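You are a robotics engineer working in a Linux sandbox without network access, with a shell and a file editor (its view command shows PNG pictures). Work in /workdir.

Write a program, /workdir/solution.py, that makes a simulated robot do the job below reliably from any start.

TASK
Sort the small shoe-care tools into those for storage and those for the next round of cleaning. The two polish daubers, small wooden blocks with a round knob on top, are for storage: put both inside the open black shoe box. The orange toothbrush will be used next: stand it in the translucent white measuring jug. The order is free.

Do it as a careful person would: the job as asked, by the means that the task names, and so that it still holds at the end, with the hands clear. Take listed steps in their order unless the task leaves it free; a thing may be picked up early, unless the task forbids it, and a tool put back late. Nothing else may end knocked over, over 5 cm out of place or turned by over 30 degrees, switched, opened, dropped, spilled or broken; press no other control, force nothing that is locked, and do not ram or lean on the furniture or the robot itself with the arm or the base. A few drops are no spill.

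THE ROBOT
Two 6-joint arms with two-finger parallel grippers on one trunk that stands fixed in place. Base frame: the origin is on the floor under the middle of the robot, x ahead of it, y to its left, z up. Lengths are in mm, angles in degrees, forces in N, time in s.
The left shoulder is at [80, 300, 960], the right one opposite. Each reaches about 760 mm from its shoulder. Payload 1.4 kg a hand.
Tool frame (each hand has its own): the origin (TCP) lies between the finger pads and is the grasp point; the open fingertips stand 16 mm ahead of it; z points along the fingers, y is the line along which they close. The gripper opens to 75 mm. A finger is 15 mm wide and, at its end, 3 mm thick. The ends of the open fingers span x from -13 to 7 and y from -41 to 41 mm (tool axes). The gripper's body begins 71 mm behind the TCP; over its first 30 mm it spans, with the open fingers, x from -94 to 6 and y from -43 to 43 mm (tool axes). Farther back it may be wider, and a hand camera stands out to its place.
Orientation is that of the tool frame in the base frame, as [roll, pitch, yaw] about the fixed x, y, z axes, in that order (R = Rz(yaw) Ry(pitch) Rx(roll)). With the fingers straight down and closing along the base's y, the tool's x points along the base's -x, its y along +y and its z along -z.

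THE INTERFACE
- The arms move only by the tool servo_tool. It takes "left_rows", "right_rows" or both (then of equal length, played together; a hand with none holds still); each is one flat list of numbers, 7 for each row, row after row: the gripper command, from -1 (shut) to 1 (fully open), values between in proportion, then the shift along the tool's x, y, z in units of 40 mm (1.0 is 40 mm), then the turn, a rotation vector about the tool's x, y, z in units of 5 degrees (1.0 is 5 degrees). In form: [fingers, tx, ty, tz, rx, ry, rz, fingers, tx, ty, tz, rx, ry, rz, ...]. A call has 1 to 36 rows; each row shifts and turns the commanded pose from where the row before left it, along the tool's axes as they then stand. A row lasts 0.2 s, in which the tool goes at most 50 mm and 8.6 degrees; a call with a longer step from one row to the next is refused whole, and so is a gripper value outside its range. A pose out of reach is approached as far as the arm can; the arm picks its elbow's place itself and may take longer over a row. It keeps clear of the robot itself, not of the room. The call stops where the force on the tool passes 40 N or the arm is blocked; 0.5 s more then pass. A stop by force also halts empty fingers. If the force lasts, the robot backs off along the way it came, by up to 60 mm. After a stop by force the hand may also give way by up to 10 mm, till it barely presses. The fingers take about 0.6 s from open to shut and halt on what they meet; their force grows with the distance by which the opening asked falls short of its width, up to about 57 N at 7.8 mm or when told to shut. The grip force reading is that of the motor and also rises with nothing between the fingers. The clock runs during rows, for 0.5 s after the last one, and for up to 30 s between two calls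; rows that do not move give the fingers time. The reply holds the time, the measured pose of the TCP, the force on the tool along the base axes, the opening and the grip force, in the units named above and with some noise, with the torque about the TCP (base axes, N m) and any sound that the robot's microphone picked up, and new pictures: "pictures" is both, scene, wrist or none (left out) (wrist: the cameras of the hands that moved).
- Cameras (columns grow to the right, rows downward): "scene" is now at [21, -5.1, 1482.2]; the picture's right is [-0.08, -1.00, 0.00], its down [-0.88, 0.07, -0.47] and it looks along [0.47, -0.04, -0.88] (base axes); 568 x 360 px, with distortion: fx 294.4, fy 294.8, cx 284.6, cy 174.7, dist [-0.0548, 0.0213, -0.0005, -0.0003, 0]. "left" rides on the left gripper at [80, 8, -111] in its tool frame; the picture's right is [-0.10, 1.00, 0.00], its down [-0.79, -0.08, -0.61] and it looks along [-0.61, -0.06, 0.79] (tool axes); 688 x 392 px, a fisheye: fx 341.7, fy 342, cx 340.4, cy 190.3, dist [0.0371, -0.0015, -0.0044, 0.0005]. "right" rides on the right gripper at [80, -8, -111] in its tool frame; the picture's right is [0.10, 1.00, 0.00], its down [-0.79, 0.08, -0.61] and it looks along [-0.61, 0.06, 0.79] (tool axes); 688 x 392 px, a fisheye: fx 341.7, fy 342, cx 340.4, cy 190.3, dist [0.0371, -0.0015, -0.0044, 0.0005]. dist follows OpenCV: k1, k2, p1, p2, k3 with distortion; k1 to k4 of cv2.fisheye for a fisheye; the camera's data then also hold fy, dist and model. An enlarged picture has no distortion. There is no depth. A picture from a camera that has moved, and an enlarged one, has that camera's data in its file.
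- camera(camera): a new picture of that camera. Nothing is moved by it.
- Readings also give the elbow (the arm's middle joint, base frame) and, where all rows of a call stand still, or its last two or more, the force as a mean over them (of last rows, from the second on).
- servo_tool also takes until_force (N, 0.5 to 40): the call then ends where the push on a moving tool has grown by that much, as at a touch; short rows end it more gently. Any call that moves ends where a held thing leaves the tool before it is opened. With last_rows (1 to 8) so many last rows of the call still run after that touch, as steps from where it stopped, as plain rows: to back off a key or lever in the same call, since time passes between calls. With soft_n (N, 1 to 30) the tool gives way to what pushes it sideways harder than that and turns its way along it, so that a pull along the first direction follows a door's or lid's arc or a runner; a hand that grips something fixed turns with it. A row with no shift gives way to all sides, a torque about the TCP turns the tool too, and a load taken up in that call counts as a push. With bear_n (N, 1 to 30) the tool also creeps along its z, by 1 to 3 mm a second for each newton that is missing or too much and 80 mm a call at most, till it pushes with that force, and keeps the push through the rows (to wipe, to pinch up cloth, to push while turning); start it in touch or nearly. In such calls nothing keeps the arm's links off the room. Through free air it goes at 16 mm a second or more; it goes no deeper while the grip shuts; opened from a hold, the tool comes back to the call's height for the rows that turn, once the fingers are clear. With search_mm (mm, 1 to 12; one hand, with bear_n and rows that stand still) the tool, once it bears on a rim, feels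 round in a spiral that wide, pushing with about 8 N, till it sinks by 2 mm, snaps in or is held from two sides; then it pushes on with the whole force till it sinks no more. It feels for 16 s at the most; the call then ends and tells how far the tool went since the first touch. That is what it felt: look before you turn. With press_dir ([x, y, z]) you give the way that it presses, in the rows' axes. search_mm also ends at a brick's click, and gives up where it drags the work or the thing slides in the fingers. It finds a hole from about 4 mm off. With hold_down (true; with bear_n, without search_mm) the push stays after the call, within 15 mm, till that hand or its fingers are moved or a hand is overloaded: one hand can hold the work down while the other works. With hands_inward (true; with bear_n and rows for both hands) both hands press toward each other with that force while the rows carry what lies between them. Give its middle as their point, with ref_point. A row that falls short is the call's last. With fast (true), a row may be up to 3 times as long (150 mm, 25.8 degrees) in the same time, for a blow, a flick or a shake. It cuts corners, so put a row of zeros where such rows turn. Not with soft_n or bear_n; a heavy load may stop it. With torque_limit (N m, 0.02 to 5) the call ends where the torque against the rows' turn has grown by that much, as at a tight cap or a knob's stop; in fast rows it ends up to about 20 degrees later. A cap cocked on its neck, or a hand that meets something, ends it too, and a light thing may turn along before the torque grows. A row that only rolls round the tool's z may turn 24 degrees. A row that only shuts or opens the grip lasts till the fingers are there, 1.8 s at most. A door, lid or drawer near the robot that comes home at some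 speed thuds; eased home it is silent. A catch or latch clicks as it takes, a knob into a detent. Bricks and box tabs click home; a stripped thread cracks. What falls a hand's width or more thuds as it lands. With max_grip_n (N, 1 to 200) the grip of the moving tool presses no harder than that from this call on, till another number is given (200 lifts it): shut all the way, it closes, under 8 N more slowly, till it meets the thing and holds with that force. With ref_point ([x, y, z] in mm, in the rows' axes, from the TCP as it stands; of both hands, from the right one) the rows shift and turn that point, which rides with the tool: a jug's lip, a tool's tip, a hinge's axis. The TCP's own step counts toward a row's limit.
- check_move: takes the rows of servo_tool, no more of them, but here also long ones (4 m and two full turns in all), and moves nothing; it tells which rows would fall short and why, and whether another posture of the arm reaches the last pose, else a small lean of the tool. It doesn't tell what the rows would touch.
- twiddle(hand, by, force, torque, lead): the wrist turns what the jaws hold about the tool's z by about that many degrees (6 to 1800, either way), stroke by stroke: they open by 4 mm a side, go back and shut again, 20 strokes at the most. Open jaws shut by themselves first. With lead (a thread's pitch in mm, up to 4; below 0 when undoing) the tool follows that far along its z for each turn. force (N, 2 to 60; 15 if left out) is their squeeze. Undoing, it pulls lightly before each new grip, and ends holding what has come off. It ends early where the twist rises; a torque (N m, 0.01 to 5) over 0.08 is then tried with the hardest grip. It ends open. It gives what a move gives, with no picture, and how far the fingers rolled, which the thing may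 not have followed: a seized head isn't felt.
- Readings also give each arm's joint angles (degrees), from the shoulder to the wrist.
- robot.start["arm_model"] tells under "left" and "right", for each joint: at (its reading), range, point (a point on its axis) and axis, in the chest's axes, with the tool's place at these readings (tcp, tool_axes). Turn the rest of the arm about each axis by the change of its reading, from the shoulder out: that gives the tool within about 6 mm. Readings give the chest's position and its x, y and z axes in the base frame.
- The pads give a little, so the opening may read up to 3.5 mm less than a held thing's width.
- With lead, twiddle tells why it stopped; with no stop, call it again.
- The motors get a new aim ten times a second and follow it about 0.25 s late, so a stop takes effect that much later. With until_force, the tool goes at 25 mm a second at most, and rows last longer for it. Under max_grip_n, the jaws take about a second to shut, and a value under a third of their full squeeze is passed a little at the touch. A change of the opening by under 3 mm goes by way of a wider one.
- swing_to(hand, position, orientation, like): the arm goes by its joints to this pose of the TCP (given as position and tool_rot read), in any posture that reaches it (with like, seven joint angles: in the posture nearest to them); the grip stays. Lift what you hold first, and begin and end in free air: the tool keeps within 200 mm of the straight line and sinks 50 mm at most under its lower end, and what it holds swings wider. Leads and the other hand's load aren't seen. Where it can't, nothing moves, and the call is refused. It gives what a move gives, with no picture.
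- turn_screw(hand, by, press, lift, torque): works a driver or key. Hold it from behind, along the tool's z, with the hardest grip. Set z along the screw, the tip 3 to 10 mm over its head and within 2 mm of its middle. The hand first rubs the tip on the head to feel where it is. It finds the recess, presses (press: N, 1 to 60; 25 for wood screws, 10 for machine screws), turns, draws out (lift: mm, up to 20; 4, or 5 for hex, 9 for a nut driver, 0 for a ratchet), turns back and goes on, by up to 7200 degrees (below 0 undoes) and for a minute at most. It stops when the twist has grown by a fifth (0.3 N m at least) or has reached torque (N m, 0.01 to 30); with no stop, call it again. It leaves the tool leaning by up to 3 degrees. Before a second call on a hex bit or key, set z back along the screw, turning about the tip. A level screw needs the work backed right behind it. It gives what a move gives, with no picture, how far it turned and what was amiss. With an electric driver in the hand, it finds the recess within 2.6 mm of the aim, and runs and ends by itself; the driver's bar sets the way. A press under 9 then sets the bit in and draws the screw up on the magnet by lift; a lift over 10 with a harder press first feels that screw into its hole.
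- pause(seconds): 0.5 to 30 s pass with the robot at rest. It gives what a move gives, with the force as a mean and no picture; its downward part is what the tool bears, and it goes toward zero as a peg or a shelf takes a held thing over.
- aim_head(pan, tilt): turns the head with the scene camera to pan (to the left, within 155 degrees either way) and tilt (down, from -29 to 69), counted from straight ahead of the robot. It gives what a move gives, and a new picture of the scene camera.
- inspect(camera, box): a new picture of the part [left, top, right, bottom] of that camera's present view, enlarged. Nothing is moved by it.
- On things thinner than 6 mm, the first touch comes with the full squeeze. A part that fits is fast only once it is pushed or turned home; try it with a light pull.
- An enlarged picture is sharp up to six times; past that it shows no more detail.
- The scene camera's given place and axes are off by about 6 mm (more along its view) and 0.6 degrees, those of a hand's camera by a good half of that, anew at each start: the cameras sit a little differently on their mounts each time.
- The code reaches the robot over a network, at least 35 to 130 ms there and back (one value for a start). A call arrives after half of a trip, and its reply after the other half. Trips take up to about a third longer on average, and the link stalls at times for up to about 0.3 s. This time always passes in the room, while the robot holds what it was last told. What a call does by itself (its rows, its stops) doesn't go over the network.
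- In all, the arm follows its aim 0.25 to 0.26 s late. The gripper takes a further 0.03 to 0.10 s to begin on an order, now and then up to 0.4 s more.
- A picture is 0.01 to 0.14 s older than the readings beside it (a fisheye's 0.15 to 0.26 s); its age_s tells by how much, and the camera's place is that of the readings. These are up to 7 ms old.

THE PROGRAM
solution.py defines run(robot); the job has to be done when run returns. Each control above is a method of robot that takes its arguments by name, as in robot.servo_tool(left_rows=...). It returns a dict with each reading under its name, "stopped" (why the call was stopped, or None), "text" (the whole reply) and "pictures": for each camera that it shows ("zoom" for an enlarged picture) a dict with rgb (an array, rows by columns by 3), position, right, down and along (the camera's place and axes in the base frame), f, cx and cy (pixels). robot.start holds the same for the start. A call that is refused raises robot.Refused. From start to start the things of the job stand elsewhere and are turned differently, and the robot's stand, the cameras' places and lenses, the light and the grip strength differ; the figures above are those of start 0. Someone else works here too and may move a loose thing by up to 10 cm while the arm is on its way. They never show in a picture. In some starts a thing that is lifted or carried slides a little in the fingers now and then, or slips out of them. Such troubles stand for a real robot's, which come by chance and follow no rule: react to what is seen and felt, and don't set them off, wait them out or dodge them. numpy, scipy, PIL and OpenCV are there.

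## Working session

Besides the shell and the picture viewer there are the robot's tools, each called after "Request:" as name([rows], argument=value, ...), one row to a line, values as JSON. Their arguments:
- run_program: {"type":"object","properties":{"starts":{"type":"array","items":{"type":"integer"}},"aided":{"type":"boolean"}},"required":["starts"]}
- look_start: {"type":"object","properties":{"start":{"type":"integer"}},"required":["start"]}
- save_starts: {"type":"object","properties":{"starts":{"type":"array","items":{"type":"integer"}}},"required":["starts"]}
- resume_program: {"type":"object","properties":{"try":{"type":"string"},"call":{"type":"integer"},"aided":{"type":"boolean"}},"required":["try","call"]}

Start 0 reads:
time_s: 0.0
left_position: [396.7, 302.4, 885.2]
left_tool_rot: [179.7, -0.1, 180.0]
left_ft_force: [0.3, 0.7, 0.9]
left_ft_torque: [0.05, 0.03, 0.0]
left_finger_gap: 75.0
left_grasp_force: 0.1
left_joint angles: [-0.2, 26.7, 0.0, 93.2, 60.1, 90.3, -0.2]
left_elbow: [199.0, 300.9, 1196.0]
right_position: [397.2, -299.5, 884.3]
right_tool_rot: [-179.7, 0.0, -179.5]
right_ft_force: [0.0, -0.8, 0.3]
right_ft_torque: [0.0, 0.0, -0.02]
right_finger_gap: 75.0
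right_grasp_force: 0.2
right_joint angles: [0.3, 26.8, 0.0, 93.3, 59.9, 90.3, -0.2]
right_elbow: [198.9, -298.9, 1196.1]
chest position: [0.2, -0.2, 960.0]
chest axes: [[1.0, 0.0, 0.0], [0.0, 1.0, 0.0], [0.0, 0.0, 1.0]]
head pan, tilt: [-4.3, 61.9]
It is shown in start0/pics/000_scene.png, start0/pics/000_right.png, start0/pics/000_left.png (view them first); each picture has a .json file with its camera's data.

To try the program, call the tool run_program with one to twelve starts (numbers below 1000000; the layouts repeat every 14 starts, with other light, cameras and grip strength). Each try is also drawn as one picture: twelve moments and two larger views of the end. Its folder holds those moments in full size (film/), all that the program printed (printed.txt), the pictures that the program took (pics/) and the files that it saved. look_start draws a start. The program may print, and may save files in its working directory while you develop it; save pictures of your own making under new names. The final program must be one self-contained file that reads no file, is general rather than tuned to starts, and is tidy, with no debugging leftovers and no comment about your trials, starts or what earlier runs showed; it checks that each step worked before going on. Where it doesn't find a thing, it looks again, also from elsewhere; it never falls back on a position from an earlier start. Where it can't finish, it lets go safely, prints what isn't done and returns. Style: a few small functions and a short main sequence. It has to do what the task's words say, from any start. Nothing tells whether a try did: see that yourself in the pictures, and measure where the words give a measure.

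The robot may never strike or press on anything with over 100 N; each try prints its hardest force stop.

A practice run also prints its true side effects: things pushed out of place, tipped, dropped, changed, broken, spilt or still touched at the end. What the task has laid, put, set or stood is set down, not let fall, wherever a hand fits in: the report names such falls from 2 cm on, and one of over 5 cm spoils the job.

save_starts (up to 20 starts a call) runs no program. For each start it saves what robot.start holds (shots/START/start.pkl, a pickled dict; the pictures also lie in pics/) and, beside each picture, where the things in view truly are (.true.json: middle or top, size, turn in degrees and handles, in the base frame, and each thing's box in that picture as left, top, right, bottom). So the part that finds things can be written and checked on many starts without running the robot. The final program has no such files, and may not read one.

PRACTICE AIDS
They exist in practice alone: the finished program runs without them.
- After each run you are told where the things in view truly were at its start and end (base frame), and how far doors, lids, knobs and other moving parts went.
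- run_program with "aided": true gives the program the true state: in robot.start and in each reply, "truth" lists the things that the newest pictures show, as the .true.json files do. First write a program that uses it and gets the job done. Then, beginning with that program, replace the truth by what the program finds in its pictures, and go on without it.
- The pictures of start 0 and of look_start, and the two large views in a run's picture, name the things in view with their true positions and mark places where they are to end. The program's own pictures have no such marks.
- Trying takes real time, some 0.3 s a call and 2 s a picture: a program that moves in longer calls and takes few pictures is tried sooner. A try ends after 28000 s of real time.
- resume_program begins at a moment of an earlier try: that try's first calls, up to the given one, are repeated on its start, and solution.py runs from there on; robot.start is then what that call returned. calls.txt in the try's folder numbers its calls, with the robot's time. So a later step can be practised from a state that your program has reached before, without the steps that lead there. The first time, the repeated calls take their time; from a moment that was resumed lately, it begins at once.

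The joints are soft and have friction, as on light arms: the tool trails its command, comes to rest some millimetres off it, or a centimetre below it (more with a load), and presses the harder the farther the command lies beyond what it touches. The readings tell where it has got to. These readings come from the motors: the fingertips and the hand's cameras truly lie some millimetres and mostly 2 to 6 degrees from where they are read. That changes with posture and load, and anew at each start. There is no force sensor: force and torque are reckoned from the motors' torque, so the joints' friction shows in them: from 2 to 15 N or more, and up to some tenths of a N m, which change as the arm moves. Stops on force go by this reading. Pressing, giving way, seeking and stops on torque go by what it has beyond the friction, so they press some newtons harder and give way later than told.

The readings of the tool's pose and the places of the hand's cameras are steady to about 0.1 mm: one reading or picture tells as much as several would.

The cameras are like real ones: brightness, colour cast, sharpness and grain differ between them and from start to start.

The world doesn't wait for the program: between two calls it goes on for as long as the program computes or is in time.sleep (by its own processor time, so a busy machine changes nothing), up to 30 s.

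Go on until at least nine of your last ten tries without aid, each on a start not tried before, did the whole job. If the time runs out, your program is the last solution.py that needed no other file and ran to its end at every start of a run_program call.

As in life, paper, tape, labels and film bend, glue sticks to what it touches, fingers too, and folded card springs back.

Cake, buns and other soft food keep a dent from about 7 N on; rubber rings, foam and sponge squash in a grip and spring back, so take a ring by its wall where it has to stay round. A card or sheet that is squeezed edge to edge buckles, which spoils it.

```bash
cd /workdir; ls -laR . | head -50; cat start0/pics/*.json; nproc; python3 -c "import cv2, scipy, numpy; print(cv2.__version__, scipy.__version__, numpy.__version__)"; pip list 2>/dev/null
```

```text
.:
total 16
drwxr-xr-x  4 agent agent 4096 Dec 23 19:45 .
drwxr-xr-x 22 root  root  4096 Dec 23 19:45 ..
drwxr-xr-x  2 agent agent 4096 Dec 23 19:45 pics
drwxr-xr-x  3 agent agent 4096 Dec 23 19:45 start0

./pics:
total 8
drwxr-xr-x 2 agent agent 4096 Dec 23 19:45 .
drwxr-xr-x 4 agent agent 4096 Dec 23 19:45 ..

./start0:
total 12
drwxr-xr-x 3 agent agent 4096 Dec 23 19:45 .
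drwxr-xr-x 4 agent agent 4096 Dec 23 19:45 ..
drwxr-xr-x 2 agent agent 4096 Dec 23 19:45 pics

./start0/pics:
total 996
drwxr-xr-x 2 agent agent   4096 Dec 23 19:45 .
drwxr-xr-x 3 agent agent   4096 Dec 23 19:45 ..
-rw-r--r-- 1 agent agent    272 Jan  1  1970 000_left.json
-rw-r--r-- 1 agent agent 344862 Jan  1  1970 000_left.png
-rw-r--r-- 1 agent agent    273 Jan  1  1970 000_right.json
-rw-r--r-- 1 agent agent 348520 Jan  1  1970 000_right.png
-rw-r--r-- 1 agent agent    275 Jan  1  1970 000_scene.json
-rw-r--r-- 1 agent agent 298403 Jan  1  1970 000_scene.png
{"position": [315.7, 309.4, 996.6], "right": [0.0963, 0.9954, 0.005], "down": [0.7877, -0.0793, 0.6109], "along": [0.6085, -0.0549, -0.7917], "f": 341.7, "cx": 340.4, "cy": 190.3, "fy": 342.0, "dist": [0.0371, -0.0015, -0.0044, 0.0005], "model": "fisheye", "age_s": 0.245}{"position": [316.0, -306.9, 995.3], "right": [-0.107, 0.9943, -0.0049], "down": [0.7858, 0.0875, 0.6124], "along": [0.6092, 0.0617, -0.7906], "f": 341.7, "cx": 340.4, "cy": 190.3, "fy": 342.0, "dist": [0.0371, -0.0015, -0.0044, 0.0005], "model": "fisheye", "age_s": 0.174}{"position": [21.0, -5.1, 1482.2], "right": [-0.0755, -0.9971, 0.0], "down": [-0.8798, 0.0666, -0.4706], "along": [0.4693, -0.0355, -0.8823], "f": 294.4, "cx": 284.6, "cy": 174.7, "fy": 294.8, "dist": [-0.0548, 0.0213, -0.0005, -0.0003, 0], "model": "radial", "age_s": 0.097}2
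4.12.0 1.16.1 2.3.5
```

View /workdir/start0/pics/000_scene.png

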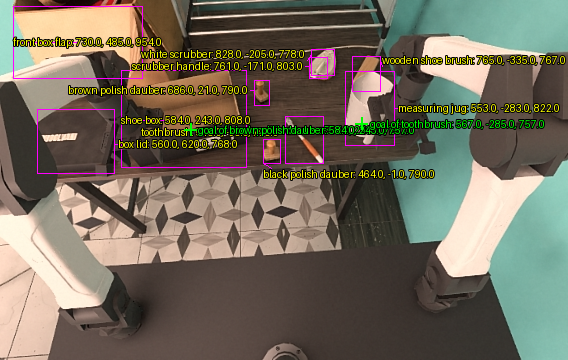

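View /workdir/start0/pics/000_right.png

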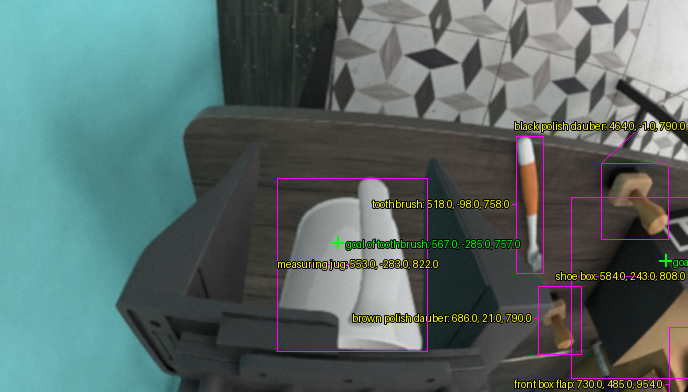

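View /workdir/start0/pics/000_left.png

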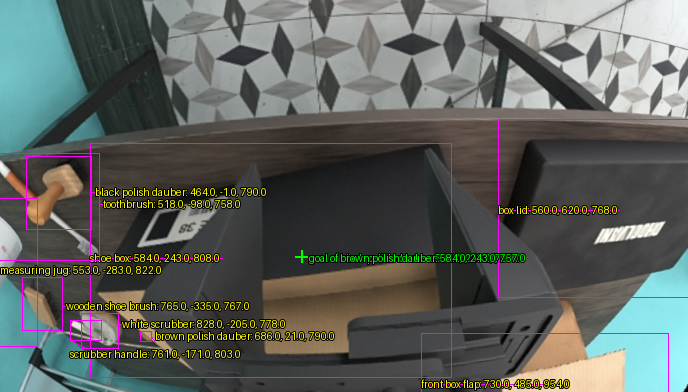

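Request:
save_starts(starts=[0,1,2,3,4,5,6,7,8,9,10,11,12,13])

```text
shots/0: start.pkl, pics/000_scene.true.json, pics/000_right.true.json, pics/000_left.true.json
shots/1: start.pkl, pics/000_scene.true.json, pics/000_right.true.json, pics/000_left.true.json
shots/2: start.pkl, pics/000_scene.true.json, pics/000_right.true.json, pics/000_left.true.json
shots/3: start.pkl, pics/000_scene.true.json, pics/000_right.true.json, pics/000_left.true.json
shots/4: start.pkl, pics/000_scene.true.json, pics/000_right.true.json, pics/000_left.true.json
shots/5: start.pkl, pics/000_scene.true.json, pics/000_right.true.json, pics/000_left.true.json
shots/6: start.pkl, pics/000_scene.true.json, pics/000_right.true.json, pics/000_left.true.json
shots/7: start.pkl, pics/000_scene.true.json, pics/000_right.true.json, pics/000_left.true.json
shots/8: start.pkl, pics/000_scene.true.json, pics/000_right.true.json, pics/000_left.true.json
shots/9: start.pkl, pics/000_scene.true.json, pics/000_right.true.json, pics/000_left.true.json
shots/10: start.pkl, pics/000_scene.true.json, pics/000_right.true.json, pics/000_left.true.json
shots/11: start.pkl, pics/000_scene.true.json, pics/000_right.true.json, pics/000_left.true.json
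shots/12: start.pkl, pics/000_scene.true.json, pics/000_right.true.json, pics/000_left.true.json
shots/13: start.pkl, pics/000_scene.true.json, pics/000_right.true.json, pics/000_left.true.json
```

```bash
cd /workdir; ls -R shots/0; cat shots/0/pics/000_scene.true.json; echo; python3 -c "
import pickle
d=pickle.load(open('shots/0/start.pkl','rb'))
for k,v in d.items():
    if k=='pictures':
        for c,p in v.items(): print(c,{a:(b if a!='rgb' else b.shape) for a,b in p.items()})
    else: print(k,repr(v))
"
```

```text
shots/0:
pics
start.pkl

shots/0/pics:
000_left.json
000_left.png
000_left.true.json
000_right.json
000_right.png
000_right.true.json
000_scene.json
000_scene.png
000_scene.true.json
{"time_s": 0.0, "things": [{"name": "black polish dauber", "centre": [464.0, -1.0, 790.0], "size": [46.0, 34.0, 80.0], "yaw": -83.0, "tilt": 0, "foot_top_z": [750.0, 830.0], "box": [263, 139, 280, 163]}, {"name": "shoe box", "centre": [584.0, 243.0, 808.0], "size": [311.0, 191.0, 116.0], "yaw": -79.0, "tilt": 0, "foot_top_z": [750.0, 866.0], "box": [121, 70, 246, 167]}, {"name": "brown polish dauber", "centre": [686.0, 21.0, 790.0], "size": [46.0, 34.0, 80.0], "yaw": 33.0, "tilt": 0, "foot_top_z": [750.0, 830.0], "box": [254, 80, 269, 105]}, {"name": "toothbrush", "centre": [518.0, -98.0, 758.0], "size": [190.0, 15.0, 17.0], "yaw": 29.0, "tilt": 0, "foot_top_z": [750.0, 767.0], "handles": [[485.0, -116.0, 754.0]], "box": [285, 116, 323, 163]}, {"name": "measuring jug", "centre": [553.0, -283.0, 822.0], "size": [173.0, 120.0, 145.0], "yaw": 172.0, "tilt": 0, "foot_top_z": [750.0, 895.0], "handles": [[473.0, -273.0, 830.0]], "box": [345, 71, 394, 145]}, {"name": "box lid", "centre": [560.0, 620.0, 768.0], "size": [319.0, 199.0, 36.0], "yaw": -90.0, "tilt": 0, "foot_top_z":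 [750.0, 786.0], "box": [37, 109, 114, 173]}, {"name": "front box flap", "centre": [730.0, 485.0, 954.0], "handles": [[701.0, 496.0, 884.0]], "moves": "turns", "axis": [0.02, -1.0, 0.01], "pivot": [761.0, 622.0, 1038.0], "now": 0.1, "shut_open": [-245.0, 0.0], "box": [13, 6, 142, 78]}, {"name": "wooden shoe brush", "centre": [765.0, -335.0, 767.0], "size": [145.0, 46.0, 34.0], "yaw": -32.0, "tilt": 0, "foot_top_z": [750.0, 784.0], "box": [352, 56, 380, 91]}, {"name": "scrubber handle", "centre": [761.0, -171.0, 803.0], "handles": [[757.0, -169.0, 804.0]], "moves": "turns", "axis": [0.45, 0.89, 0.0], "pivot": [824.0, -203.0, 783.0], "now": 14.9, "shut_open": [0.0, 80.0], "box": [309, 57, 327, 78]}, {"name": "white scrubber", "centre": [828.0, -205.0, 778.0], "size": [130.0, 73.0, 19.0], "yaw": -27.0, "tilt": 0, "foot_top_z": [768.0, 787.0], "box": [311, 49, 334, 75]}]}
stopped None
text 'time_s: 0.0\nleft_position: [396.7, 302.4, 885.2]\nleft_tool_rot: [179.7, -0.1, 180.0]\nleft_ft_force: [0.3, 0.7, 0.9]\nleft_ft_torque: [0.05, 0.03, 0.0]\nleft_finger_gap: 75.0\nleft_grasp_force: 0.1\nleft_joint angles: [-0.2, 26.7, 0.0, 93.2, 60.1, 90.3, -0.2]\nleft_elbow: [199.0, 300.9, 1196.0]\nright_position: [397.2, -299.5, 884.3]\nright_tool_rot: [-179.7, 0.0, -179.5]\nright_ft_force: [0.0, -0.8, 0.3]\nright_ft_torque: [0.0, 0.0, -0.02]\nright_finger_gap: 75.0\nright_grasp_force: 0.2\nright_joint angles: [0.3, 26.8, 0.0, 93.3, 59.9, 90.3, -0.2]\nright_elbow: [198.9, -298.9, 1196.1]\nchest position: [0.2, -0.2, 960.0]\nchest axes: [[1.0, 0.0, 0.0], [0.0, 1.0, 0.0], [0.0, 0.0, 1.0]]\nhead pan, tilt: [-4.3, 61.9]'
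time_s 0.0
left_position [396.7, 302.4, 885.2]
left_tool_rot [179.7, -0.1, 180.0]
left_ft_force [0.3, 0.7, 0.9]
left_ft_torque [0.05, 0.03, 0.0]
left_finger_gap 75.0
left_grasp_force 0.1
left_joint angles [-0.2, 26.7, 0.0, 93.2, 60.1, 90.3, -0.2]
left_elbow [199.0, 300.9, 1196.0]
right_position [397.2, -299.5, 884.3]
right_tool_rot [-179.7, 0.0, -179.5]
right_ft_force [0.0, -0.8, 0.3]
right_ft_torque [0.0, 0.0, -0.02]
right_finger_gap 75.0
right_grasp_force 0.2
right_joint angles [0.3, 26.8, 0.0, 93.3, 59.9, 90.3, -0.2]
right_elbow [198.9, -298.9, 1196.1]
chest position [0.2, -0.2, 960.0]
chest axes [[1.0, 0.0, 0.0], [0.0, 1.0, 0.0], [0.0, 0.0, 1.0]]
head pan, tilt [-4.3, 61.9]
scene {'position': array([  21. ,   -5.1, 1482.2]), 'right': array([-0.0755, -0.9971,  0.    ]), 'down': array([-0.8798,  0.0666, -0.4706]), 'along': array([ 0.4693, -0.0355, -0.8823]), 'f': 294.4, 'cx': 284.6, 'cy': 174.7, 'fy': 294.8, 'dist': array([-0.0548,  0.0213, -0.0005, -0.0003,  0.    ]), 'model': 'radial', 'age_s': 0.097, 'rgb': (360, 568, 3)}
right {'position': array([ 316. , -306.9,  995.3]), 'right': array([-0.107 ,  0.9943, -0.0049]), 'down': array([0.7858, 0.0875, 0.6124]), 'along': array([ 0.6092,  0.0617, -0.7906]), 'f': 341.7, 'cx': 340.4, 'cy': 190.3, 'fy': 342.0, 'dist': array([ 0.0371, -0.0015, -0.0044,  0.0005]), 'model': 'fisheye', 'age_s': 0.174, 'rgb': (392, 688, 3)}
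left {'position': array([315.7, 309.4, 996.6]), 'right': array([0.0963, 0.9954, 0.005 ]), 'down': array([ 0.7877, -0.0793,  0.6109]), 'along': array([ 0.6085, -0.0549, -0.7917]), 'f': 341.7, 'cx': 340.4, 'cy': 190.3, 'fy': 342.0, 'dist': array([ 0.0371, -0.0015, -0.0044,  0.0005]), 'model': 'fisheye', 'age_s': 0.245, 'rgb': (392, 688, 3)}
arm_model {'left': {'at': [-0.25, 26.75, 0.0, 93.21, 60.11, 90.26, -0.23], 'range': [[-148.0, 173.0], [-88.0, 118.0], [0.0, 0.0], [2.0, 175.0], [-88.0, 88.0], [2.0, 178.0], [-118.0, 118.0]], 'point': [[60.0, 300.0, -40.9], [80.0, 300.1, 0.0], [80.0, 300.1, 0.0], [198.8, 300.6, 235.8], [441.0, 301.6, 165.4], [480.4, 301.8, 91.3], [440.9, 301.8, 56.1]], 'axis': [[0.0, 0.0, -1.0], [-0.0043, 1.0, 0.0], [0.0, 0.0, 0.0], [-0.0043, 1.0, 0.0], [-0.0043, 1.0, 0.0], [1.0, 0.0043, -0.0013], [0.0013, -0.0045, 1.0]], 'slides': [False, False, False, False, False, False, False], 'tcp': [396.7, 302.4, -74.8], 'tool_axes': [[-1.0, -0.0003, 0.0013], [-0.0003, 1.0, 0.0045], [-0.0013, 0.0045, -1.0]]}, 'right': {'at': [0.28, 26.82, 0.0, 93.28, 59.89, 90.33, -0.24], 'range': [[-148.0, 173.0], [-88.0, 118.0], [0.0, 0.0], [2.0, 175.0], [-88.0, 88.0], [2.0, 178.0], [-118.0, 118.0]], 'point': [[60.0, -300.0, -40.9], [80.0, -299.9, 0.0], [80.0, -299.9, 0.0], [199.1, -299.3, 235.6], [441.2, -298.1, 164.7], [480.7, -297.9, 90.7], [441.2, -298.3, 55.4]], 'axis': [[0.0, 0.0, 1.0], [-0.0049, 1.0, 0.0], [0.0, 0.0, 0.0], [-0.0049, 1.0, 0.0], [-0.0049, 1.0, 0.0], [-1.0, -0.0049, -0.0003], [0.0003, -0.0057, -1.0]], 'slides': [False, False, False, False, False, False, False], 'tcp': [397.2, -299.5, -75.7], 'tool_axes': [[-1.0, -0.0091, -0.0002], [-0.0091, 0.9999, -0.0057], [0.0003, -0.0057, -1.0]]}}
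```

```bash
cd /workdir; mkdir -p dev; cat > dev/mont.py <<'E'
import pickle, numpy as np, cv2
ims=[]
for s in range(14):
    d=pickle.load(open(f'shots/{s}/start.pkl','rb'))
    im=d['pictures']['scene']['rgb'].copy()
    cv2.putText(im,str(s),(5,340),0,1,(255,255,0),2)
    ims.append(im)
    print(s,im.shape,d['head pan, tilt'] if 'head pan, tilt' in d else None)
for k in range(0,14,6):
    g=ims[k:k+6]
    while len(g)<6: g.append(np.zeros_like(ims[0]))
    g=[cv2.resize(i,(852,540),interpolation=cv2.INTER_CUBIC) for i in g]
    m=np.vstack([np.hstack(g[i:i+2]) for i in (0,2,4)])
    cv2.imwrite(f'dev/m{k}.png',m[...,::-1])
E
python3 dev/mont.py
```

```text
0 (360, 568, 3) [-4.3, 61.9]
1 (360, 568, 3) [18.7, 53.4]
2 (360, 568, 3) [-9.7, 55.4]
3 (360, 568, 3) [0.0, 56.1]
4 (360, 568, 3) [7.4, 56.8]
5 (360, 568, 3) [-9.6, 52.0]
6 (360, 568, 3) [1.3, 56.6]
7 (360, 568, 3) [3.4, 54.6]
8 (360, 568, 3) [-7.8, 52.8]
9 (360, 568, 3) [9.5, 58.2]
10 (360, 568, 3) [2.8, 57.1]
11 (360, 568, 3) [2.9, 61.0]
12 (360, 568, 3) [2.3, 46.5]
13 (360, 568, 3) [-3.2, 55.8]
```

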